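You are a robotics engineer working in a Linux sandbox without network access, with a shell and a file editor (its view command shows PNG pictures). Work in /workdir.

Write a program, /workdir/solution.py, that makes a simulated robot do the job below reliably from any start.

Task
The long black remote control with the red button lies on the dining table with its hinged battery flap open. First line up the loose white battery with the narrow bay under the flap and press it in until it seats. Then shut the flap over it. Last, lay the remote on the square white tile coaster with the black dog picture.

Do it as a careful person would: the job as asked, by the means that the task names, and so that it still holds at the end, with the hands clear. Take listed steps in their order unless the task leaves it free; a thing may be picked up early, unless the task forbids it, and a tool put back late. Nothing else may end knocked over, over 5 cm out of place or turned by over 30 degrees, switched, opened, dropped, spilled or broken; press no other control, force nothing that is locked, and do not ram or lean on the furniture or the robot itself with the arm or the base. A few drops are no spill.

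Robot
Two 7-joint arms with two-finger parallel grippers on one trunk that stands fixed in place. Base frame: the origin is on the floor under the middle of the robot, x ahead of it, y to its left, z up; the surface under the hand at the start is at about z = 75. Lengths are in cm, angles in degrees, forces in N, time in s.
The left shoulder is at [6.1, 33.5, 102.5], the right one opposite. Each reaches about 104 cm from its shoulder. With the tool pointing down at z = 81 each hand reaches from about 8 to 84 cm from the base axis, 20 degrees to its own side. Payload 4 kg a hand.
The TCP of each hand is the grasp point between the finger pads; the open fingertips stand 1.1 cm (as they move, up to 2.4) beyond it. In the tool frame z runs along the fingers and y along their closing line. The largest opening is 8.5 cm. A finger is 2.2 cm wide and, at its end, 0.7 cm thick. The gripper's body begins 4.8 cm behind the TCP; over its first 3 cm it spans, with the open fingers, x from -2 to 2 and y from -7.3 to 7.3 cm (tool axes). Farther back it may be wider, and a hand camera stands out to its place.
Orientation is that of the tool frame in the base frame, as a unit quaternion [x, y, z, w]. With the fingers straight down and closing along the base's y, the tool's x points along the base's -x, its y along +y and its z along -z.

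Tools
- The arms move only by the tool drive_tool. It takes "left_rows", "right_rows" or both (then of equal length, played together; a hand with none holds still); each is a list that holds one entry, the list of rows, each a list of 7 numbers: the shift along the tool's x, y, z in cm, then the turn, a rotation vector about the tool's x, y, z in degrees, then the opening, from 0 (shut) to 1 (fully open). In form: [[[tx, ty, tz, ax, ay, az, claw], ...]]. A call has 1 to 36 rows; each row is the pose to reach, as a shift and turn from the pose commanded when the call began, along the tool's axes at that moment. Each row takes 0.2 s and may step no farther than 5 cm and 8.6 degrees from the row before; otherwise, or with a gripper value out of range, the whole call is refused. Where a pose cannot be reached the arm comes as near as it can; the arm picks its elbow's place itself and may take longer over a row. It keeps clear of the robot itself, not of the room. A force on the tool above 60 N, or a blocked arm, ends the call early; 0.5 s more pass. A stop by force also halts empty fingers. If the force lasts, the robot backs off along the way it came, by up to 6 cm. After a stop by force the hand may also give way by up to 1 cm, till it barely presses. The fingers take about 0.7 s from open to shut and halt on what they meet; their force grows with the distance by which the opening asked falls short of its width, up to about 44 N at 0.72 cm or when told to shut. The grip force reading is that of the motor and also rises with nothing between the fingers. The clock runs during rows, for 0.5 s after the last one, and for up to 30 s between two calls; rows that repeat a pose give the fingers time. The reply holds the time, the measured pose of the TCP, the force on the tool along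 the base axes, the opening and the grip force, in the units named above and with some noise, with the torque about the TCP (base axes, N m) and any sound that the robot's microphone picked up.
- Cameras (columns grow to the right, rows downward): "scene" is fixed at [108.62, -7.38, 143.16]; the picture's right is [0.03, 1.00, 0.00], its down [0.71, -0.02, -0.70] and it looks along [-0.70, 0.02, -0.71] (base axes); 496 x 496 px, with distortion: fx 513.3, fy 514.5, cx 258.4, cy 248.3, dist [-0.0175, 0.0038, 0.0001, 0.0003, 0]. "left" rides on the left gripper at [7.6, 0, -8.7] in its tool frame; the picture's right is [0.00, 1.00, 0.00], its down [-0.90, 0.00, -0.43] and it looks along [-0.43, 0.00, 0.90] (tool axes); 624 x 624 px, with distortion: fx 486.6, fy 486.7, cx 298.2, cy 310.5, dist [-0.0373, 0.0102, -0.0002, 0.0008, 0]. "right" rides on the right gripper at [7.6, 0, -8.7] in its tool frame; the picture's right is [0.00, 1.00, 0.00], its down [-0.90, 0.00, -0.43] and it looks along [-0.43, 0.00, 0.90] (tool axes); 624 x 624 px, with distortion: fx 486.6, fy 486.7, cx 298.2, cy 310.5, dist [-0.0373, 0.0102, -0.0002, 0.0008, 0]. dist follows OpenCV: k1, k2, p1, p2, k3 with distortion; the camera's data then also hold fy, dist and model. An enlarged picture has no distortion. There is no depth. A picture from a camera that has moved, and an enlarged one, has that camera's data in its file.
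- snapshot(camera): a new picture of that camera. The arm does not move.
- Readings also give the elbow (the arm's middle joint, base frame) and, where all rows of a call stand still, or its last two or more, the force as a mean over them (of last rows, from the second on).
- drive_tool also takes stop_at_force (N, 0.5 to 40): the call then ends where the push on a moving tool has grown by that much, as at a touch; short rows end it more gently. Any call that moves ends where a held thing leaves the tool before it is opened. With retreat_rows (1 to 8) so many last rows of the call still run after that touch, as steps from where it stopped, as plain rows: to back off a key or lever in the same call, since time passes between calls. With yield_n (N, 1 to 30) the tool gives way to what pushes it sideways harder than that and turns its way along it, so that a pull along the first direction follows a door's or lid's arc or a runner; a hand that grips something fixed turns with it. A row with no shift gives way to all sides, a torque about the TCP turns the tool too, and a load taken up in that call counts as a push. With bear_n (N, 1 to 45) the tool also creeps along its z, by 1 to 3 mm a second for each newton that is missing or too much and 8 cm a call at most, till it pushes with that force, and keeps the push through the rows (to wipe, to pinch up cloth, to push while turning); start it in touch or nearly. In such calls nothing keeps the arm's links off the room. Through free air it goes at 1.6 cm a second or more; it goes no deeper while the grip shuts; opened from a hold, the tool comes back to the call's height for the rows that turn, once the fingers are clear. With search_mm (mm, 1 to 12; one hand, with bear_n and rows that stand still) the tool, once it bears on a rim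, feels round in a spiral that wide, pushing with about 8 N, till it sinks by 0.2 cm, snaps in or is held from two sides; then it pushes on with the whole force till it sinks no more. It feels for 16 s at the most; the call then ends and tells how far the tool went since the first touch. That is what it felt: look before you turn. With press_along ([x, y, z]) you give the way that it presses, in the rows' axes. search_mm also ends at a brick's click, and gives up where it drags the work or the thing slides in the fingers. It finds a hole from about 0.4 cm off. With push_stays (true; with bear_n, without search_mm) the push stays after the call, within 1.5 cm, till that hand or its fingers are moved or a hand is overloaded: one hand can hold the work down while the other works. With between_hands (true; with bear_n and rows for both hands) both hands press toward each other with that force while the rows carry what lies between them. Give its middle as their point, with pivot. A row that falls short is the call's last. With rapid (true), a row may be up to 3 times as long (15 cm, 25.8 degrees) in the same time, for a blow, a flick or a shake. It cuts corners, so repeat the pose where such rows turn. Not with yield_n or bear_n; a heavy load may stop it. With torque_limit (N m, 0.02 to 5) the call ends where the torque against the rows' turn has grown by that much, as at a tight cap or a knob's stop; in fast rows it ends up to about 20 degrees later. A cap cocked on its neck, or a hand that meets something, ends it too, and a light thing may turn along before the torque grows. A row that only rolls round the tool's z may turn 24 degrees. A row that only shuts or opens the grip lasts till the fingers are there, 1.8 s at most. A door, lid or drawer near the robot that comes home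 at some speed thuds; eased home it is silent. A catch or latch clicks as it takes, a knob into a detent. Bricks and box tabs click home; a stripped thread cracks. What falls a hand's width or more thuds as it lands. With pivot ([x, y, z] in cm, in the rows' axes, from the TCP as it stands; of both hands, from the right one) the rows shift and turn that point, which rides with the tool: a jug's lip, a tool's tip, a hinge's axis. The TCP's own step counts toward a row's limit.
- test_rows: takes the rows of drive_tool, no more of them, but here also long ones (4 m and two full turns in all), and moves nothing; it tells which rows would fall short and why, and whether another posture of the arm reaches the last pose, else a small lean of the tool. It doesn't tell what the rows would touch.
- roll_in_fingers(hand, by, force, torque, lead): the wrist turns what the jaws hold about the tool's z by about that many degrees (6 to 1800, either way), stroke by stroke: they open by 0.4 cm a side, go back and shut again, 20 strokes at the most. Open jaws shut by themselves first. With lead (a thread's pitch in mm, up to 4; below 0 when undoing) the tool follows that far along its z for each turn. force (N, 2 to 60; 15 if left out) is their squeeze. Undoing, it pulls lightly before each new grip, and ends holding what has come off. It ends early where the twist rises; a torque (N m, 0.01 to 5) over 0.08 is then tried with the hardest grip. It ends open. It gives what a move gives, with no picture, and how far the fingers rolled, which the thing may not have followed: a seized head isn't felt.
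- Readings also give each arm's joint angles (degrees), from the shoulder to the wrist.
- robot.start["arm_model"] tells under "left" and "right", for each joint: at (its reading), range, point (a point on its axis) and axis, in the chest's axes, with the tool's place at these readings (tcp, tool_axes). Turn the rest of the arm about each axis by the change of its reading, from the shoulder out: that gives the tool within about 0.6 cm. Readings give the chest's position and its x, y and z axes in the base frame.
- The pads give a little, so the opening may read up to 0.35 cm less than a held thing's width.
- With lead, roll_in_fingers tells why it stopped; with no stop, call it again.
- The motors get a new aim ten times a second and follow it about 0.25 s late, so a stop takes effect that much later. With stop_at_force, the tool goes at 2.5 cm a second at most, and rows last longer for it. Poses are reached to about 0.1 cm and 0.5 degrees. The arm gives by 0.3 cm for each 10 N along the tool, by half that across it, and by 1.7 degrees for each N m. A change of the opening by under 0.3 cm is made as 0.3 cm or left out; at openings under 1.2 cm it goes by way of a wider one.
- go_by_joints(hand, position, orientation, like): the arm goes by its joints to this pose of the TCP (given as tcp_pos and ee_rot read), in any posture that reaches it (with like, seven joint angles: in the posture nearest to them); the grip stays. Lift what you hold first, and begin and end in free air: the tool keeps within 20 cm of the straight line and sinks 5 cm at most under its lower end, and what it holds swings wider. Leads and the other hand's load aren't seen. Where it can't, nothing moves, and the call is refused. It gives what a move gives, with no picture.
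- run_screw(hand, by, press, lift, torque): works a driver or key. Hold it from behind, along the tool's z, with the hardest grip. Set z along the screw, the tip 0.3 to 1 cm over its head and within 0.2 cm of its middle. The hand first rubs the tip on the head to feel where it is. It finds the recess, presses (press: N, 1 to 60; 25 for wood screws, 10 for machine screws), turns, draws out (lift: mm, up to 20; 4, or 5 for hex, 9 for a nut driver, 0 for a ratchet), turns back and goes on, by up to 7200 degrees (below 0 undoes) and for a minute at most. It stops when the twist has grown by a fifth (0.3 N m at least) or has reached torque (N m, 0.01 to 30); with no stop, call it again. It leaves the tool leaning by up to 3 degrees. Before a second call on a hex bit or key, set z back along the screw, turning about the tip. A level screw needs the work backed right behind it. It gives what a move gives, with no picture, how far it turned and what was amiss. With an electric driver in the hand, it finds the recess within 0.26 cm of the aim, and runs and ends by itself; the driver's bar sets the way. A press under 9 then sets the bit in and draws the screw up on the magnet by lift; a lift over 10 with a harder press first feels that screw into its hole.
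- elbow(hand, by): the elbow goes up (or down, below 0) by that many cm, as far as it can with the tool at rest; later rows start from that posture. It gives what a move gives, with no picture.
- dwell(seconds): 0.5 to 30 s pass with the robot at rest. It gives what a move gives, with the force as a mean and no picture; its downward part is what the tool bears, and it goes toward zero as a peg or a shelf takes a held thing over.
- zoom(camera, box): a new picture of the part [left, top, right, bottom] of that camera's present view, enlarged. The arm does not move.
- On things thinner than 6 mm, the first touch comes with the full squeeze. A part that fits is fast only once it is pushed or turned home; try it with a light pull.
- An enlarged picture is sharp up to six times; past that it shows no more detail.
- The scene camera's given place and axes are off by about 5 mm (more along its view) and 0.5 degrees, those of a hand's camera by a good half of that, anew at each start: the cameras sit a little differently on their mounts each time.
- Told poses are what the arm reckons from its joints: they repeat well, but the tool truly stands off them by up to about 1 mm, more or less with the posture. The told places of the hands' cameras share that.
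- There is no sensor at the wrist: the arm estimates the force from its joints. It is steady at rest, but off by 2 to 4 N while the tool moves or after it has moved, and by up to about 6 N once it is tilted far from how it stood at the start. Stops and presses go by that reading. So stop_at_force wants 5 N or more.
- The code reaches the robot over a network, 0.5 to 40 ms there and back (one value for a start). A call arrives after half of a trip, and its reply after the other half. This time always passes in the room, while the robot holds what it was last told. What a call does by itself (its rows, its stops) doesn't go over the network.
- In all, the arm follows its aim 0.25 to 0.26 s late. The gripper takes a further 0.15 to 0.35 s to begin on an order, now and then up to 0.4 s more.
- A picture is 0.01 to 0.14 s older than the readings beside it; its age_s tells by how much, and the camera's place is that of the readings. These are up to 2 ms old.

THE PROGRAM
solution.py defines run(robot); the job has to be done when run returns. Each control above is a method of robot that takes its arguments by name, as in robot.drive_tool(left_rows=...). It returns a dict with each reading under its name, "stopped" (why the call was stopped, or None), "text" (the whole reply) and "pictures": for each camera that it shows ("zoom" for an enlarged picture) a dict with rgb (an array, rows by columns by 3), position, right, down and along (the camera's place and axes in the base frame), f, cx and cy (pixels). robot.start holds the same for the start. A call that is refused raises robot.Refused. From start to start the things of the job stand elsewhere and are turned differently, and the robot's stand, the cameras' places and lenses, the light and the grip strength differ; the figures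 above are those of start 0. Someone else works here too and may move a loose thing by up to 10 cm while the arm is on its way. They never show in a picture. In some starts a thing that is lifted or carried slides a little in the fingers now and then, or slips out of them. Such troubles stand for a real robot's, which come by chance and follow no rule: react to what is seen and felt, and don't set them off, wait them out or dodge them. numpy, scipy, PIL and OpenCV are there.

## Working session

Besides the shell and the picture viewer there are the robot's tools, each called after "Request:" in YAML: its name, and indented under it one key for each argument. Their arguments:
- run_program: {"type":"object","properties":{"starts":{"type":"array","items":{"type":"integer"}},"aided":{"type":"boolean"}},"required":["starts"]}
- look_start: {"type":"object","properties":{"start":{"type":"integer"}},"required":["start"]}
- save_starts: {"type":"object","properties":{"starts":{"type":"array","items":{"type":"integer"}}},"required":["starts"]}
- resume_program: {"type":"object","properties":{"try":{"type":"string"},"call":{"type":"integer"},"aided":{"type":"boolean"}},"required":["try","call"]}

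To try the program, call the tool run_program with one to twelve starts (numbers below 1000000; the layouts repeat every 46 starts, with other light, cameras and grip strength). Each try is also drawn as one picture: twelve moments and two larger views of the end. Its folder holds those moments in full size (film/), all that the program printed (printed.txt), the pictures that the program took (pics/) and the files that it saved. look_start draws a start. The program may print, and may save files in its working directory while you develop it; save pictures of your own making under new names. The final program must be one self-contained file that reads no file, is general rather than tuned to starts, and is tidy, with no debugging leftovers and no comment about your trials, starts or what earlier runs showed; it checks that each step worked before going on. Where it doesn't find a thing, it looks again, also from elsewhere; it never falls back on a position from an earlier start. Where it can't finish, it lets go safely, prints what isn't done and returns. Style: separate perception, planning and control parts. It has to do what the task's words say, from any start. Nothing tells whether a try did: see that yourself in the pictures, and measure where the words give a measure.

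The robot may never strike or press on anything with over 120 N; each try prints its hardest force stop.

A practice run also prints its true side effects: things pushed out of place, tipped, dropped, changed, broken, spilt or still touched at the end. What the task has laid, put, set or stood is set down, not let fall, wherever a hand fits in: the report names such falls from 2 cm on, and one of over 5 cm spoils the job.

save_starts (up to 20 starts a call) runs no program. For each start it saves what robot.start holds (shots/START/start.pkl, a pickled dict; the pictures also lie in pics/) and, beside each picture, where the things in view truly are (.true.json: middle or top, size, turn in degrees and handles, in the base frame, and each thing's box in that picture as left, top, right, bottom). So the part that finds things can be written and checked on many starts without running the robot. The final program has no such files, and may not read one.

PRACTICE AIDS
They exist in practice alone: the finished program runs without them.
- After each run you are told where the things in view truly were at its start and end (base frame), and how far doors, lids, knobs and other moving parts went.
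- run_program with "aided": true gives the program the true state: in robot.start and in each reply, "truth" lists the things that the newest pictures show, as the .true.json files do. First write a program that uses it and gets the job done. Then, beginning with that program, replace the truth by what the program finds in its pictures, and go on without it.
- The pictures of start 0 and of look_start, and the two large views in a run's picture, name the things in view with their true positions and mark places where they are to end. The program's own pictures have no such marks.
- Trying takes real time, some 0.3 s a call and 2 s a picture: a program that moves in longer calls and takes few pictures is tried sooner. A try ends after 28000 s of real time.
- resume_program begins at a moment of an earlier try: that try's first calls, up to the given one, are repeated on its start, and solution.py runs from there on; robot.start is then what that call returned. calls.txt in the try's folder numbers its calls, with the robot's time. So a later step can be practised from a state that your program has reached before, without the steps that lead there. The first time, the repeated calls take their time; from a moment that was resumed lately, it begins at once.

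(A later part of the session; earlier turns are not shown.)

View /tmp/a.png

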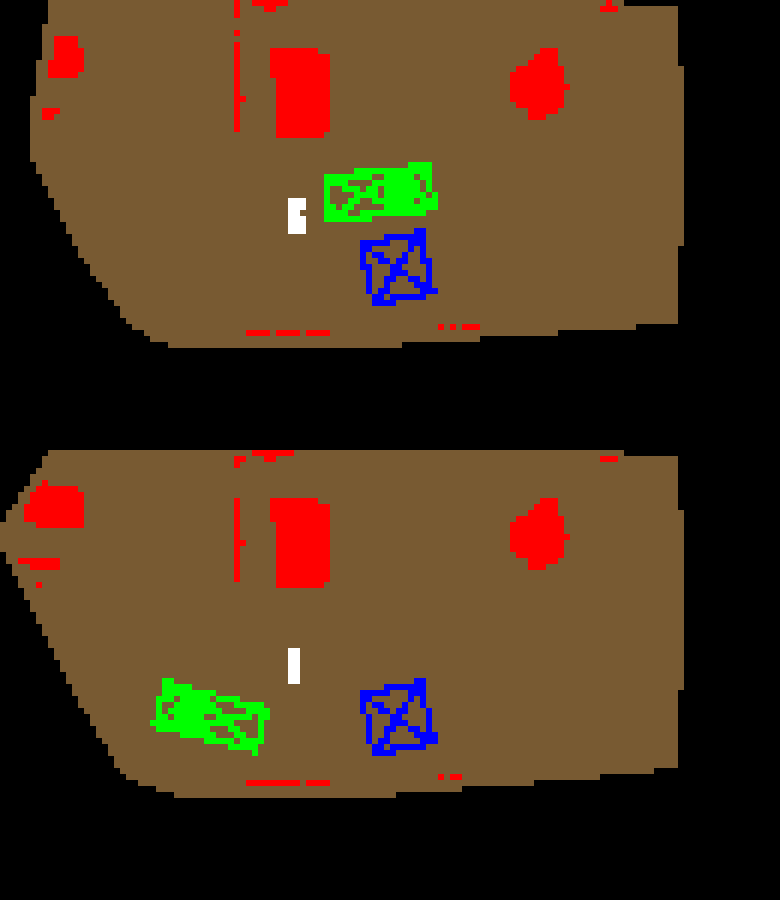

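```bash
cd /workdir && ls && wc -l src/*.py && cat build.sh && cat src/a_head.py
```

```text
build.sh
dev
pics
runs
shots
solution.py
src
start0
tbl.py
  246 src/a_head.py
  572 src/b_see.py
  420 src/c_plan.py
  489 src/d_act.py
 1727 total
#!/bin/bash
cd /workdir
cat src/a_head.py src/b_see.py src/c_plan.py src/d_act.py > dev/sol.py
if [ "$1" = final ]; then cp dev/sol.py solution.py; else cat dev/sol.py dev/hook.py > solution.py; fi
python3 -c "import ast;ast.parse(open('solution.py').read())"
"""Seat the loose battery in the remote control, shut its flap and lay the remote on the coaster.

The file has four parts: shapes and geometry, perception, planning and control.
Lengths are in cm, angles in degrees, forces in N; places are in the robot's base frame.
"""
import itertools
from collections import Counter
from contextlib import suppress
from dataclasses import dataclass, replace
from functools import cached_property, lru_cache

import cv2
import numpy as np
from scipy import ndimage
from scipy.spatial import cKDTree
from scipy.spatial.transform import Rotation

# ======================================================================================
# Shapes and geometry
# ======================================================================================

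HANDS = ("left", "right")
X, Y, Z = np.eye(3)
TABLE_Z = 75.0
FULL_GAP = 8.5
CAMERA = np.array([7.6, 0.0, -8.7])      # a hand's camera in the tool frame

# The remote's frame: origin under its middle, x across it toward the bay's plus contact,
# y along it toward the red button, z up.
REMOTE_WIDTH = 7.2
REMOTE_LENGTH = 17.5
RED_BUTTON = np.array([0.0, 6.3, 2.3])
HINGE = np.array([0.0, -3.95, 2.2])
SEAT = np.array([0.0, -6.21, 1.1])       # middle of the seated battery
PLATE_HEIGHT = 0.4                       # the floor of the bay
FLAP_OPEN = 118.0

# The battery's frame: origin at its middle, x toward its plus end.
BATTERY_RADIUS = 0.7
BATTERY_LENGTH = 4.9
NUB_LENGTH = 0.08

COASTER_SIDE = 10.0
COASTER_HEIGHT = 0.8


class Trouble(Exception):
    """A step could not be carried out as planned."""
    blame = 0.5                          # how much this speaks against the grip that was used


class Slip(Trouble):
    blame = 0.15


def sind(angle):
    return np.sin(np.radians(angle))


def cosd(angle):
    return np.cos(np.radians(angle))


def wrap(angle):
    return (angle + 180.0) % 360.0 - 180.0


def frame(place=(0.0, 0.0, 0.0), axis=Z, angle=0.0):
    """4 x 4 pose: turned by angle about axis, with its origin at place."""
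    pose = np.eye(4)
    pose[:3, :3] = cv2.Rodrigues(np.radians(angle) * np.asarray(axis, float))[0]
    pose[:3, 3] = place
    return pose


def turn(axis, angle):
    return frame(axis=axis, angle=angle)


def shifted(pose, step):
    """The pose moved by a step along the base axes."""
    return frame(step) @ pose


def carry(pose, points):
    """Points given in a frame, expressed in the frame's parent."""
    return np.asarray(points) @ pose[:3, :3].T + pose[:3, 3]


def backed(tool, distance):
    """A tool pose drawn back along its fingers."""
    return tool @ frame(-distance * Z)


def pointing(place, heading, tilt=0.0):
    """Tool pose with the fingers down and the camera toward heading; tilt swings the fingers that way too."""
    return frame(place, Z, heading) @ turn(X, 180.0) @ turn(Y, tilt)


inverse = np.linalg.inv


def box(xs, ys, zs):
    return np.array(list(itertools.product(xs, ys, zs)), float)


def bevelled_box(xs, ys, zs, bevel):
    inset = [(low + bevel, high - bevel) for low, high in (xs, ys, zs)]
    return np.vstack([box(xs, inset[1], inset[2]), box(inset[0], ys, inset[2]), box(inset[0], inset[1], zs)])


def cylinder(radius, xs, sides=24):
    return np.array([[x, radius * cosd(a), radius * sind(a)] for x in xs for a in np.arange(sides) * 360 / sides])


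def flap_frame(angle):
    """The flap in the remote's frame: origin on the hinge, -y along the flap, z out of its top."""
    return frame(HINGE, X, -angle)


def remote_shape(flap):
    """Shapes are lists of convex parts, each given by its corners."""
    width = (-REMOTE_WIDTH / 2, REMOTE_WIDTH / 2)
    body = bevelled_box(width, (-3.75, 8.75), (0.0, 2.0), 0.25)
    plate = box(width, (-8.7, -3.5), (0.0, PLATE_HEIGHT))
    tabs = [box(xs, (-6.9, -5.52), (PLATE_HEIGHT, 1.5)) for xs in ((-2.9, -2.6), (2.6, 2.9))]
    shell = np.vstack([box(width, (-4.85, -0.15), (0.1,)), box(width, (-4.8, -0.48), (-1.6,))])
    lip = box((-1.25, 1.25), (-5.9, -4.7), (-0.45, -0.1))
    return [body, plate, *tabs, carry(flap_frame(flap), shell), carry(flap_frame(flap), lip)]


BATTERY_SHAPE = [cylinder(BATTERY_RADIUS + 0.01, (-BATTERY_LENGTH / 2, BATTERY_LENGTH / 2 - NUB_LENGTH))]
COASTER_SHAPE = [box(*[(-COASTER_SIDE / 2, COASTER_SIDE / 2)] * 2, (0.0, COASTER_HEIGHT))]


def fingertip(gap):
    """How far the fingertips stand beyond the TCP at this opening."""
    return float(np.interp(gap, (0.0, 1.4, 2.6, 5.08, 7.32, 8.5), (2.42, 2.42, 2.37, 2.08, 1.54, 1.1)))


def pad_shape(gap):
    """The two finger pads, in the tool frame."""
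    half, tip = gap / 2, fingertip(gap)
    outline = [(1.1, tip - 3.75), (1.1, tip - 0.45), (0.97, tip - 0.13), (0.65, tip)]
    return [np.array([[sign * x, side * y, z] for x, z in outline for sign in (1, -1) for y in (half, half + 0.68)])
            for side in (1, -1)]


def finger_shape(gap):
    """Pads, finger backs and links, in the tool frame."""
    half, tip = gap / 2, fingertip(gap)
    knuckle_y, knuckle_z = np.interp(gap, (0, FULL_GAP), (5.8, 6.6)), np.interp(gap, (0, FULL_GAP), (-6.3, -9.2))
    back = box((-0.75, 0.75), (half + 0.6, half + 1.35), (tip - 4.4, tip - 0.6))
    joint = box((-1.4, 1.4), (half + 0.3, half + 2.9), (tip - 5.0, tip - 3.8))
    link = np.vstack([box((-1.4, 1.4), (half + 1.9, half + 2.9), (tip - 4.9, tip - 3.9)),
                      box((-1.4, 1.4), (knuckle_y - 0.6, knuckle_y + 0.6), (knuckle_z - 0.6, knuckle_z + 0.6))])
    inner = np.vstack([box((-2, 2), (half + 0.2, half + 1.4), (tip - 5.2, tip - 4.2)),
                       box((-2, 2), (0.7, 1.9), (-8.0,))])
    return pad_shape(gap) + [part * (1, side, 1) for part in (back, joint, link, inner) for side in (1, -1)]


def gripper_shape(gap):
    """The whole hand up to the wrist, in the tool frame."""
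    return finger_shape(gap) + [
        box((-2.0, 2.0), (-3.8, 3.8), (-8.0, -4.8)), carry(turn(Y, -90), cylinder(4.6, (-31.0, -8.0), 8)),
        box((-5.3, -3.5), (-2.0, 2.0), (-13.0, -8.5)), box((6.5, 10.2), (-2.2, 2.2), (-11.5, -7.5)),
        box((0.0, 8.7), (-5.0, 5.0), (-17.0, -13.5))]


def placed(shape, pose):
    return [carry(pose, part) for part in shape]


def cloud(shape, spacing=0.5):
    """Points spread over a shape, for distance checks."""
    points = []
    for part in shape:
        for a, b in itertools.combinations(part, 2):
            points.append(np.linspace(a, b, int(np.linalg.norm(b - a) / spacing) + 2))
    points = np.vstack(points)
    return points[np.unique(np.round(points / spacing), axis=0, return_index=True)[1]]


@dataclass(frozen=True)
class Thing:
    """How a thing lies. Only where it rests on another one is it raised over the table or tilted."""
    x: float
    y: float
    yaw: float
    base: float = 0.0                    # height of its underside's middle over the table
    tilt_x: float = 0.0
    tilt_y: float = 0.0
    origin_height = 0.0

    @property
    def pose(self):
        place = (self.x, self.y, TABLE_Z + self.base + self.origin_height)
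        return frame(place, Z, self.yaw) @ turn(Y, self.tilt_y) @ turn(X, self.tilt_x)

    @property
    def shape(self):
        return placed(self.parts, self.pose)

    def laid(self, x, y, yaw, base=0.0):
        return replace(self, x=x, y=y, yaw=yaw, base=base, tilt_x=0.0, tilt_y=0.0)

    def footprint(self, count=5):
        """A grid of points on its underside, in its own frame."""
        spread = [np.linspace(-side / 2, side / 2, count) for side in self.size]
        return box(*spread, (-self.origin_height,))

    def is_under(self, points, margin=0.0):
        """Which of the points are over its footprint?"""
        return np.all(np.abs(carry(inverse(self.pose), points)[..., :2]) < np.array(self.size) / 2 + margin, axis=-1)


@dataclass(frozen=True)
class Remote(Thing):
    flap: float = FLAP_OPEN
    size = (REMOTE_WIDTH, REMOTE_LENGTH)

    @property
    def parts(self):
        return remote_shape(self.flap)


class Battery(Thing):
    """Its yaw points to the plus end once that is known."""
    size, parts, origin_height = (BATTERY_LENGTH, 2 * BATTERY_RADIUS), BATTERY_SHAPE, BATTERY_RADIUS


class Coaster(Thing):
    size, parts = (COASTER_SIDE, COASTER_SIDE), COASTER_SHAPE


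def apart(a, b):
    return float(np.hypot(a.x - b.x, a.y - b.y))


def lies_in_bay(battery, remote):
    """Does the battery lie level and lengthwise between the contacts?"""
    across, along, _ = carry(inverse(remote.pose), battery.pose[:3, 3]) - SEAT
    return (abs(across) < 0.5 and abs(along) < 0.65 and abs(battery.tilt_y) < 8
            and abs(sind(battery.yaw - remote.yaw)) < sind(10))
```

```bash
cd /workdir && sed -n 1,480p src/b_see.py
```

```text
# ======================================================================================
# Perception
# ======================================================================================

CELL = 0.25                              # size of a pixel in a top view
AREA_X, AREA_Y = (35.0, 110.0), (-65.0, 65.0)
CLUTTER_TOP = 16.0                       # how high over the table other things are looked for
FLAP_GUESSES = (FLAP_OPEN, 75.0, 35.0, 0.0)
COMPASS = np.array([cosd(np.arange(0, 180, 15)), sind(np.arange(0, 180, 15))])


class View:
    """One picture with its camera. For a hand's camera: also the tool's pose, its opening and the mount."""

    def __init__(self, picture, tool=None, gap=None, mount=None):
        self.rgb = picture["rgb"]
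        self.origin = np.asarray(picture["position"], float) if mount is None else carry(tool, mount)
        self.axes = np.array([picture["right"], picture["down"], picture["along"]], float)
        self.focal = np.array([picture["f"], picture.get("fy", picture["f"])], float)
        self.centre = np.array([picture["cx"], picture["cy"]], float)
        self.lens = np.zeros(5) if picture.get("dist") is None else np.asarray(picture["dist"], float)
        self.tool, self.gap = tool, gap
        self.slack = 1.0 if mount is None else 0.3      # how far a thing may be from where it shows
        palm = box((-2.2, 2.2), (-3.8, 3.8), (-8.0, -4.8))
        self.hidden = self.cover([] if tool is None else placed(finger_shape(gap) + [palm], tool),
                                 margin=0.6 if mount is None else 0.08)

    def depth(self, points):
        return np.maximum((np.asarray(points) - self.origin) @ self.axes[2], 0.3)

    def project(self, points):
        x, y = np.moveaxis((np.asarray(points) - self.origin) @ self.axes[:2].T, -1, 0) / self.depth(points)
        k1, k2, p1, p2, k3 = self.lens
        r2 = np.minimum(x * x + y * y, 1.5)
        gain = 1 + r2 * (k1 + r2 * (k2 + r2 * k3))
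        bent = np.stack([x * gain + 2 * p1 * x * y + p2 * (r2 + 2 * x * x),
                         y * gain + 2 * p2 * x * y + p1 * (r2 + 2 * y * y)], -1)
        return bent * self.focal + self.centre

    def scale(self, points):
        """Pixels per cm at these points."""
        return self.focal[0] / self.depth(points)

    def cover(self, shape, margin):
        """Mask of the pixels that a shape, grown by margin, covers."""
        mask = np.zeros(self.rgb.shape[:2], np.uint8)
        for part in shape:
            outline = cv2.convexHull(np.clip(self.project(part), -20000, 20000).astype(np.int32))
            cv2.fillConvexPoly(mask, outline, 1)
            cv2.polylines(mask, [outline], True, 1, int(2 * margin * self.scale(part).min()) + 1)
        return mask.astype(np.float32)

    def sees(self, points, hidden=0.0):
        return sample(np.maximum(self.hidden, hidden), self.project(points), outside=1.0) == 0

    def at(self, image, points):
        return sample(image, self.project(points))

    @cached_property
    def log_rgb(self):
        return np.log(cv2.GaussianBlur(self.rgb.astype(np.float32), (0, 0), 0.9) + 8.0)

    @cached_property
    def warmth(self):
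        """High on wood, lit or in shadow; near zero on black and white things."""
        return self.log_rgb[..., 0] - self.log_rgb[..., 2]

    @cached_property
    def blackness(self):
        return -self.warmth - 0.35 * self.log_rgb[..., 0]

    @cached_property
    def whiteness(self):
        return self.log_rgb[..., 2]

    @cached_property
    def hue(self):
        return self.log_rgb[..., 0] - self.log_rgb[..., 1]

    @cached_property
    def table_tint(self):
        """The warmth and the hue of the bare table in this picture."""
        grid = table_grid(0.0, 1.0)
        grid = grid[self.sees(grid)]
        warmth = self.at(self.warmth, grid)
        if np.sum(warmth > 0.7) < 10:
            return np.inf, 0.0
        level = max(np.percentile(warmth, 70), 0.8)
        return level, np.median(self.at(self.hue, grid)[warmth > min(level, warmth.max()) - 0.2])

    @cached_property
    def wood(self):
        """Mask of the pixels that show bare table."""
        warmth, hue = self.table_tint
        wood = (self.warmth > warmth - 0.35) & (np.abs(self.hue - hue) < 0.3) & (self.hidden == 0)
        return cv2.morphologyEx(wood.astype(np.float32), cv2.MORPH_OPEN, np.ones((5, 5)))

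    @cached_property
    def redness(self):
        red, green, blue = np.moveaxis(self.log_rgb, -1, 0)
        return red - green - 0.6 * np.maximum(green - blue, 0)


def sample(image, pixels, outside=None):
    """Image values at real-valued pixel places, in any array shape."""
    flat = np.asarray(pixels).reshape(-1, 2)
    border = {"mode": "nearest"} if outside is None else {"mode": "constant", "cval": outside}
    return ndimage.map_coordinates(image, flat[:, ::-1].T, order=1, **border).reshape(np.shape(pixels)[:-1])


def table_grid(height, cell=CELL):
    x, y = np.meshgrid(np.arange(*AREA_X, cell), np.arange(*AREA_Y, cell), indexing="ij")
    return np.stack([x, y, np.full_like(x, TABLE_Z + height)], -1)


# ---- fitting a shape's outline to the edges in a picture -----------------------------

@dataclass
class Fit:
    values: np.ndarray
    match: float                         # share of the visible outline that lies on an edge, the worst way round
    seen: float                          # share of the outline that is visible

    @property
    def quality(self):
        return self.match * self.seen ** 0.3


def outline_points(view, shape, spacing):
    """Points on a shape's outline, as weights of two corners each, with their outward normals."""
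    polygons, first, second, share, normals, owner = [], [], [], [], [], []
    offset = 0
    for index, part in enumerate(shape):
        pixels = view.project(part)
        ring = cv2.convexHull(pixels.astype(np.float32), returnPoints=False)[:, 0]
        ahead = np.roll(ring, -1)
        edges = pixels[ahead] - pixels[ring]
        lengths = np.maximum(np.linalg.norm(edges, axis=1), 1e-6)
        outward = np.c_[edges[:, 1], -edges[:, 0]] / lengths[:, None]
        polygons.append((outward, np.sum(outward * pixels[ring], axis=1)))
        ends = np.cumsum(lengths)
        count = int(np.clip(ends[-1] / (spacing * view.scale(part).mean()), 4, 400))
        walk = (np.arange(count) + 0.5) * ends[-1] / count
        edge = np.searchsorted(ends, walk)
        first.append(ring[edge] + offset)
        second.append(ahead[edge] + offset)
        share.append(1 - (ends[edge] - walk) / lengths[edge])
        normals.append(outward[edge])
        owner.append(np.full(count, index))
        offset += len(part)
    first, second, share, normals, owner = map(np.concatenate, (first, second, share, normals, owner))
    corners = np.vstack(shape)
    points = corners[first] + share[:, None] * (corners[second] - corners[first])
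    beside = view.project(points) + normals * (0.15 * view.scale(points))[:, None]
    free = np.ones(len(points), bool)
    for index, (outward, limits) in enumerate(polygons):
        free &= (owner == index) | np.any(beside @ outward.T > limits, axis=1)
    return first[free], second[free], share[free, None], normals[free]


def find_edges(image, blind, pixels, normals, reach, either_way):
    """Along each normal: where the image falls off (or, either way, changes) most near the pixel, and by how much."""
    steps = np.arange(-np.ceil(reach.max()) - 3, np.ceil(reach.max()) + 4)
    places = pixels[:, None] + normals[:, None] * steps[:, None]
    profile, unseen = sample(image, places), sample(blind, places, outside=1.0) > 0
    fall = profile[:, :-4] + profile[:, 1:-3] - profile[:, 3:-1] - profile[:, 4:]
    fall = np.where(unseen[:, :-4] | unseen[:, 4:], 0.0, np.abs(fall) if either_way else fall / 2)
    steps = steps[2:-2]
    score = np.minimum(fall, 0.5 + 0.3 * fall) * np.exp(-0.5 * (steps / reach[:, None]) ** 2)
    peak = (fall[:, 1:-1] >= fall[:, :-2]) & (fall[:, 1:-1] >= fall[:, 2:]) & (np.abs(steps[1:-1]) <= reach[:, None])
    best = np.argmax(np.where(peak, score[:, 1:-1], -1.0), axis=1) + 1
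    rows = np.arange(len(pixels))
    before, top, after = (fall[rows, best + k] for k in (-1, 0, 1))
    fine = np.clip(0.5 * (after - before) / np.maximum(2 * top - before - after, 1e-6), -0.5, 0.5)
    return steps[best] + fine, np.where(peak[rows, best - 1], top, 0.0)


def edge_terms(view, image, blind, shape_of, values, doubt, width, spacing, either_way):
    """For points on the outline: if they are seen, their normals, the nearest edges, and how the values move them."""
    first, second, share, normals = outline_points(view, shape_of(values), spacing)

    def points_at(trial):
        corners = np.vstack(shape_of(trial))
        return corners[first] + share * (corners[second] - corners[first])

    points = points_at(values)
    pixels, scale = view.project(points), view.scale(points)
    span = np.maximum(width * scale, 2.5)
    offset, contrast = find_edges(image, blind, pixels, normals, span, either_way)
    slopes = np.stack([np.sum((view.project(points_at(values + nudge)) - pixels) * normals, axis=1) / 0.01 / scale
                       for nudge in np.diag(0.01 * doubt)], axis=1)
    return view.sees(points, blind), normals, offset / scale, contrast, slopes, 0.3 * span / scale, scale


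def fit_outline(sights, shape_of, guess, doubt, reach, spacing=0.3, either_way=False):
    """Adjust the values behind shape_of until the shape's outline runs where the images fall off.

    sights holds (view, image, mask of blind pixels) for each picture; doubt says how far each value may be off,
    reach how far (cm) to search for edges at first.
    """
    guess, doubt = np.array(guess, float), np.array(doubt, float)
    values, fit = guess.copy(), Fit(guess, 0.0, 0.0)
    finest = 0.15 if len(sights) == 1 else 0.4           # several cameras never quite agree
    for width in np.geomspace(reach, finest, 4).repeat(2):
        terms = [edge_terms(*sight, shape_of, values, doubt, width, spacing, either_way) for sight in sights]
        seen, normals, offset, contrast, slopes, spread, scale = map(np.concatenate, zip(*terms))
        if seen.sum() < 8:
            return Fit(values, 0.0, 0.0)
        trust = seen * np.clip(contrast / 0.25, 0, 1) ** 2
        step = np.zeros(len(values))
        for _ in range(4):
            weight = trust / (spread ** 2 + (offset - slopes @ step) ** 2)
            step = np.linalg.solve(slopes.T @ (slopes * weight[:, None]) + np.eye(len(values)),
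                                   slopes.T @ (weight * offset) - (values - guess) / doubt)
        values = values + step * doubt
        on_edge = (contrast > 0.12) & (np.abs(offset - slopes @ step) < np.maximum(finest / 1.5, 1.5 / scale))
        facing = np.abs(normals[seen] @ COMPASS) ** 3
        fit = Fit(values, float(np.min(on_edge[seen] @ facing / (facing.sum(axis=0) + 0.5))), float(seen.mean()))
    return fit


def fit_thing(views, thing, reach, doubt=None, hidden=0.0, either_way=False):
    """Refine the fields of a thing that doubt names, in one view or several together. Returns the thing and its fit."""
    doubt = doubt or {"x": 2.0, "y": 2.0, "yaw": 20.0}
    sights = [(view, view.blackness if isinstance(thing, Remote) else view.whiteness, np.maximum(view.hidden, hidden))
              for view in views]

    def changed(values):
        return replace(thing, **dict(zip(doubt, map(float, values))))

    fit = fit_outline(sights, lambda values: changed(values).shape, [getattr(thing, name) for name in doubt],
                      list(doubt.values()), reach, 0.15 if isinstance(thing, Battery) else 0.3, either_way)
    return changed(fit.values), fit


def camera_mount(view):
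    """Where a hand's camera truly sits in the tool frame, judged by the open pads; None if they are not clear."""
    view.hidden = view.cover(placed(finger_shape(view.gap)[2:], view.tool), margin=0.1)
    light = cv2.GaussianBlur(view.rgb[..., 0].astype(np.float32), (0, 0), 0.9)
    fit = fit_outline([(view, -2 * light / light.mean(), view.hidden)],
                      lambda off: placed(pad_shape(view.gap), view.tool @ frame(-off)),
                      np.zeros(3), (0.5, 0.5, 0.5), 0.8, spacing=0.08)
    return carry(inverse(view.tool), view.origin) + fit.values if fit.match > 0.6 else None


# ---- finding the three things ----------------------------------------------------------

def peaks(score, radius, count):
    """Indices of the highest local maxima of a map."""
    top = (score == ndimage.maximum_filter(score, size=2 * radius + 1)) & (score > 0)
    spots = np.argwhere(top)
    return spots[np.argsort(-score[top])[:count]]


def bright_rectangles(view, length, width, height, hidden, count):
    """Likely places (x, y, yaw) of a bright rectangle that lies at this height over the table."""
    grid = table_grid(height)
    white = cv2.GaussianBlur(view.at(view.whiteness, grid), (0, 0), 0.8)
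    seen = cv2.erode(view.sees(grid, hidden).astype(np.float32), np.ones((3, 3)))
    rise = np.stack(np.gradient(white))
    rise *= seen / np.maximum(np.linalg.norm(rise, axis=0), 0.12)
    size = int(np.hypot(length, width) / 2 / CELL) + 2
    yaws = np.arange(0, 90 if length == width else 180, 7.5)
    scores = []
    for yaw in yaws:
        kernel = np.zeros((2, 2 * size + 1, 2 * size + 1), np.float32)
        for side, (out, span) in enumerate([(length, width), (width, length)] * 2):
            normal, along = (np.array([cosd(a), sind(a)]) for a in (yaw + 90 * side, yaw + 90 * side + 90))
            for step in np.arange(-span / 2 + CELL / 2, span / 2, CELL):
                i, j = np.round((normal * out / 2 + along * step) / CELL).astype(int) + size
                kernel[:, i, j] -= normal * CELL / (2 * (length + width))
        scores.append(sum(cv2.filter2D(rise[k], -1, kernel[k], borderType=cv2.BORDER_CONSTANT) for k in (0, 1)))
    best = np.max(scores, axis=0)
    return [(*grid[i, j, :2], yaws[np.argmax([score[i, j] for score in scores])])
            for i, j in peaks(best - 0.2, 8, count)]


def patch(pose, xs, ys, z, count=9):
    """A grid of points on a level rectangle in a thing's frame."""
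    return carry(pose, box(np.linspace(*xs, count), np.linspace(*ys, count), (z,)))


REMOTE_FACE = np.vstack([patch(np.eye(4), (-3, 3), (-3.3, 5.0), 2.0), patch(np.eye(4), (-3, 3), (-8.2, -4.5), 0.4, 5)])


def looks_white(view, inside, around, hidden):
    """Are the points inside brighter in blue and less warm than those around them?"""
    inside, around = inside[view.sees(inside, hidden)], around[view.sees(around, hidden)]
    if len(inside) < 10 or len(around) < 10:
        return False
    contrast = np.percentile(view.at(view.whiteness, inside), 60) - np.percentile(view.at(view.whiteness, around), 40)
    return contrast > 0.4 and np.median(view.at(view.warmth, inside)) < 0.65


def is_battery(view, battery, fit, hidden=0.0):
    inside = patch(battery.pose, (-2.0, 2.0), (-0.25, 0.25), 0.2)
    around = patch(battery.pose, (-4.0, 4.0), (-2.5, 2.5), -BATTERY_RADIUS)
    return fit.match > 0.7 and fit.seen > 0.55 and looks_white(view, inside, around, hidden)


def is_coaster(view, coaster, fit, hidden=0.0):
    """A white square, with a dark picture in its middle wherever that is in sight."""
    inside = patch(coaster.pose, (-4.3, 4.3), (-4.3, 4.3), COASTER_HEIGHT, 15)
    around = patch(coaster.pose, (-9, 9), (-9, 9), 0)
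    if fit.match < 0.65 or fit.seen < 0.3 or not looks_white(view, inside, around, hidden):
        return False
    middle = patch(coaster.pose, (-2.5, 2.5), (-2.5, 2.5), COASTER_HEIGHT, 15)
    seen = view.sees(middle, hidden)
    white = np.percentile(view.at(view.whiteness, inside[view.sees(inside, hidden)]), 70)
    return seen.mean() < 0.7 or np.mean(view.at(view.whiteness, middle[seen]) < white - 0.25) > 0.1


def bare_share(view, remote):
    """How much of the remote's face shows bare table instead."""
    face = carry(remote.pose, REMOTE_FACE)
    face = face[view.sees(face, view.cover(remote.shape[-2:], 0.2) if remote.flap > 25 else 0.0)]
    return np.sum(view.at(view.wood, face)) / max(len(face), 10)


def is_remote(view, remote, fit, least_match=0.45, least_seen=0.25):
    return fit.match > least_match and fit.seen > least_seen and bare_share(view, remote) <= 0.1


def at_height(view, thing, base):
    """The thing moved along the view's line of sight till it lies at this height."""
    place = thing.pose[:3, 3]
    ray = view.origin - place
    return thing.laid(*(place + ray * (base - thing.base) / ray[2])[:2], thing.yaw, base)


def battery_candidates(view, remote, coaster):
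    hidden = view.cover(coaster.shape, view.slack)
    for x, y, yaw in bright_rectangles(view, *Battery.size, BATTERY_RADIUS, hidden, 5):
        guess = Battery(x, y, yaw)
        for base in (0.0, 1.1, 2.0) if remote.is_under(guess.pose[:3, 3], margin=2.0) else (0.0,):
            battery, fit = fit_thing([view], at_height(view, guess, base), 0.6, hidden=hidden)
            if is_battery(view, battery, fit, hidden):
                yield battery, fit


def coaster_candidates(view, remote, expected):
    hidden = view.cover(remote.shape, view.slack)
    guesses = [Coaster(*place) for place in bright_rectangles(view, *Coaster.size, COASTER_HEIGHT, hidden, 4)]
    for guess in guesses + ([expected] if expected else []):
        coaster, fit = fit_thing([view], guess, 1.0 + view.slack, hidden=hidden)
        if is_coaster(view, coaster, fit, hidden):
            yield coaster, fit


def remote_candidates(view):
    """Start from small red spots, find the way the black body runs from there, then fit its outline."""
    grid = table_grid(RED_BUTTON[2])
    red = view.at(view.redness, grid) * view.sees(grid)
    spots = cv2.GaussianBlur(red, (0, 0), 2.0) - cv2.GaussianBlur(red, (0, 0), 6.0)
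    yaws = np.arange(0.0, 360.0, 5.0)
    for i, j in peaks(spots - 0.12, 8, 4):
        guesses = [Remote(*(grid[i, j] - carry(turn(Z, yaw), RED_BUTTON))[:2], yaw) for yaw in yaws]
        points = np.array([carry(guess.pose, REMOTE_FACE) for guess in guesses])
        black = np.where(view.sees(points), np.clip(view.at(view.blackness, points), -2.4, -1.7), -2.0).mean(axis=1)
        crests = np.flatnonzero(black == ndimage.maximum_filter1d(black, 9, mode="wrap"))
        for k, flap in itertools.product(crests[np.argsort(-black[crests])[:2]], FLAP_GUESSES):
            remote, fit = fit_remote(view, replace(guesses[k], flap=flap), 1.2)
            if is_remote(view, remote, fit) and np.linalg.norm(carry(remote.pose, RED_BUTTON) - grid[i, j]) < 1.2:
                yield remote, fit


def fit_remote(view, remote, reach):
    found, fit = fit_thing([view], remote, reach, {"x": 2.0, "y": 2.0, "yaw": 20.0, "flap": 5.0})
    return replace(found, flap=float(np.clip(found.flap, 0.0, 125.0))), fit


def refind_remote(view, remote, hidden=0.0):
    """The remote's exact pose in a close view, if it still lies about where it did."""
    doubt = {"x": 1.0, "y": 1.0, "yaw": 0.2, "flap": 0.5}
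    if remote.tilt_x or remote.tilt_y:
        doubt |= {"base": 0.1, "tilt_x": 0.5, "tilt_y": 1.0}
    found, fit = fit_thing([view], remote, 0.9, doubt, hidden)
    if not is_remote(view, found, fit, least_match=0.3, least_seen=0.1) or apart(found, remote) > 1.5:
        raise Trouble("the remote control is not where it was")
    return found


def refind_battery(view, battery):
    """The battery's exact pose in a close view, if it still lies about where it did."""
    found, fit = fit_thing([view], battery, 1.2)
    if not is_battery(view, found, fit):                 # in a lamp's glare the table is as bright as the battery
        found, fit = fit_thing([view], battery, 0.7, either_way=True)
    if fit.match < 0.7 or view.at(view.warmth, found.pose[:3, 3]) > 0.65 or apart(found, battery) > 1.8:
        raise Trouble("the battery is not where it was")
    return found


def battery_in_bay(view, remote):
    """Does a close view show the battery lying lengthwise in the bay?"""
    x, y, z = carry(remote.pose, SEAT)
    seated = Battery(x, y, remote.yaw, z - TABLE_Z - BATTERY_RADIUS)
    found, fit = fit_thing([view], seated, 0.8, {"x": 1.0, "y": 1.0, "yaw": 10.0, "base": 0.4})
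    return fit.match > 0.45 and fit.seen > 0.4 and lies_in_bay(found, remote)


def with_polarity(view, battery):
    """The battery turned so that its x points to the plus end, judged by the end that faces the camera."""
    if carry(inverse(battery.pose), view.origin)[0] < 0:
        battery = replace(battery, yaw=wrap(battery.yaw + 180))
    return battery if nub_contrast(view, battery) > 0.42 else replace(battery, yaw=wrap(battery.yaw + 180))


def nub_contrast(view, battery):
    """How much the middle of the end toward the battery's x stands out from the rest of that end."""
    def colour(radii, out):
        ring = [[BATTERY_LENGTH / 2 + out, r * cosd(a), r * sind(a)] for r in radii for a in range(0, 360, 30)]
        return np.stack([view.at(view.log_rgb[..., k], carry(battery.pose, ring)) for k in range(3)], -1)

    face = np.median(colour((0.42, 0.52), 0.0), axis=0)
    return float(np.percentile(np.linalg.norm(colour((0.05, 0.12, 0.2), 0.06) - face, axis=1), 85))


def battery_in_hand(view, grasp):
    """Refine the held battery's pose in the tool frame. The pads leave it free only in their own plane."""
    def pose_of(values):
        return frame((values[0], 0.0, values[1])) @ grasp @ frame(axis=inverse(grasp)[:3, 1], angle=values[2])

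    def shape_of(values):
        return placed(BATTERY_SHAPE, view.tool @ pose_of(values))

    blue = np.exp(view.whiteness)
    inside = 0.8 * np.vstack(shape_of(np.zeros(3))) + 0.2 * carry(view.tool, grasp[:3, 3])
    sights = [(view, 2.5 * blue / np.median(view.at(blue, inside)), view.hidden)]
    fit = fit_outline(sights, shape_of, np.zeros(3), (0.8, 0.005, 0.1), 0.5, spacing=0.08)
    if fit.match < 0.85:
        fits = [fit_outline(sights, shape_of, (slid, 0.0, 0.0), (0.8, 0.25, 6.0), 0.7, spacing=0.08)
                for slid in (0.0, -0.8, 0.8)]
        fit = max(fits + [fit], key=lambda fit: fit.match)
    return pose_of(fit.values), fit


# ---- the table and what else stands on it ----------------------------------------------

def table_inland(views):
    """Map, in cells of 1 cm, of how far each place lies inside the table's edge."""
    grid = table_grid(0.0, 1.0)
    bare = np.any([view.sees(grid) & (view.at(view.wood, grid) > 0.5)
                   & (view.at(view.warmth, grid) > view.table_tint[0] - 0.2)
                   for view in views if view.tool is not None], axis=0)
    labels, count = ndimage.label(ndimage.binary_opening(bare, np.ones((5, 5))))
    top = np.zeros(bare.shape, np.uint8)
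    if count:
        largest = labels == np.argmax(np.bincount(labels.ravel())[1:]) + 1
        cv2.fillConvexPoly(top, cv2.convexHull(np.argwhere(largest)[:, ::-1].astype(np.int32)), 1)
    return ndimage.distance_transform_edt(top) - ndimage.distance_transform_edt(1 - top)


def on_map(chart, points):
    return sample(chart, (np.asarray(points)[..., :2] - (AREA_X[0], AREA_Y[0]))[..., ::-1])


def find_clutter(views, inland, things):
    """Points filling all else on the table: the space that no view sees through, built up from the table."""
    grid = table_grid(0.0, 1.0)[inland > 2.0]
    space = grid + np.arange(0.5, CLUTTER_TOP)[:, None, None] * Z
    clear, foreign = np.zeros((2,) + space.shape[:2], bool)
    for view in views:
        pixels, wood = view.project(space), view.wood
        shrink = 2 * int(0.6 * view.slack * view.scale(grid).mean()) + 1
        known = view.cover([part for thing in things for part in thing.shape], view.slack + 0.5)
        clear |= sample(cv2.erode(wood, np.ones((shrink, shrink))), pixels, outside=0.0) > 0.5
        if view.tool is not None:
            foreign |= view.sees(space, known) & (sample(wood, pixels) < 0.5)
    solid = np.logical_and.accumulate(~clear, axis=0) & np.logical_or.accumulate(foreign[::-1], axis=0)[::-1]
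    points = space[solid & foreign[0]]
    return points[cKDTree(points).query_ball_point(points, 2.0, return_length=True) > 2]     # without stray specks


@dataclass(frozen=True)
class Scene:
    remote: Remote
    battery: Battery                     # None once it is in the bay, or if it is not in sight
    coaster: Coaster
    clutter: np.ndarray
    inland: np.ndarray
```

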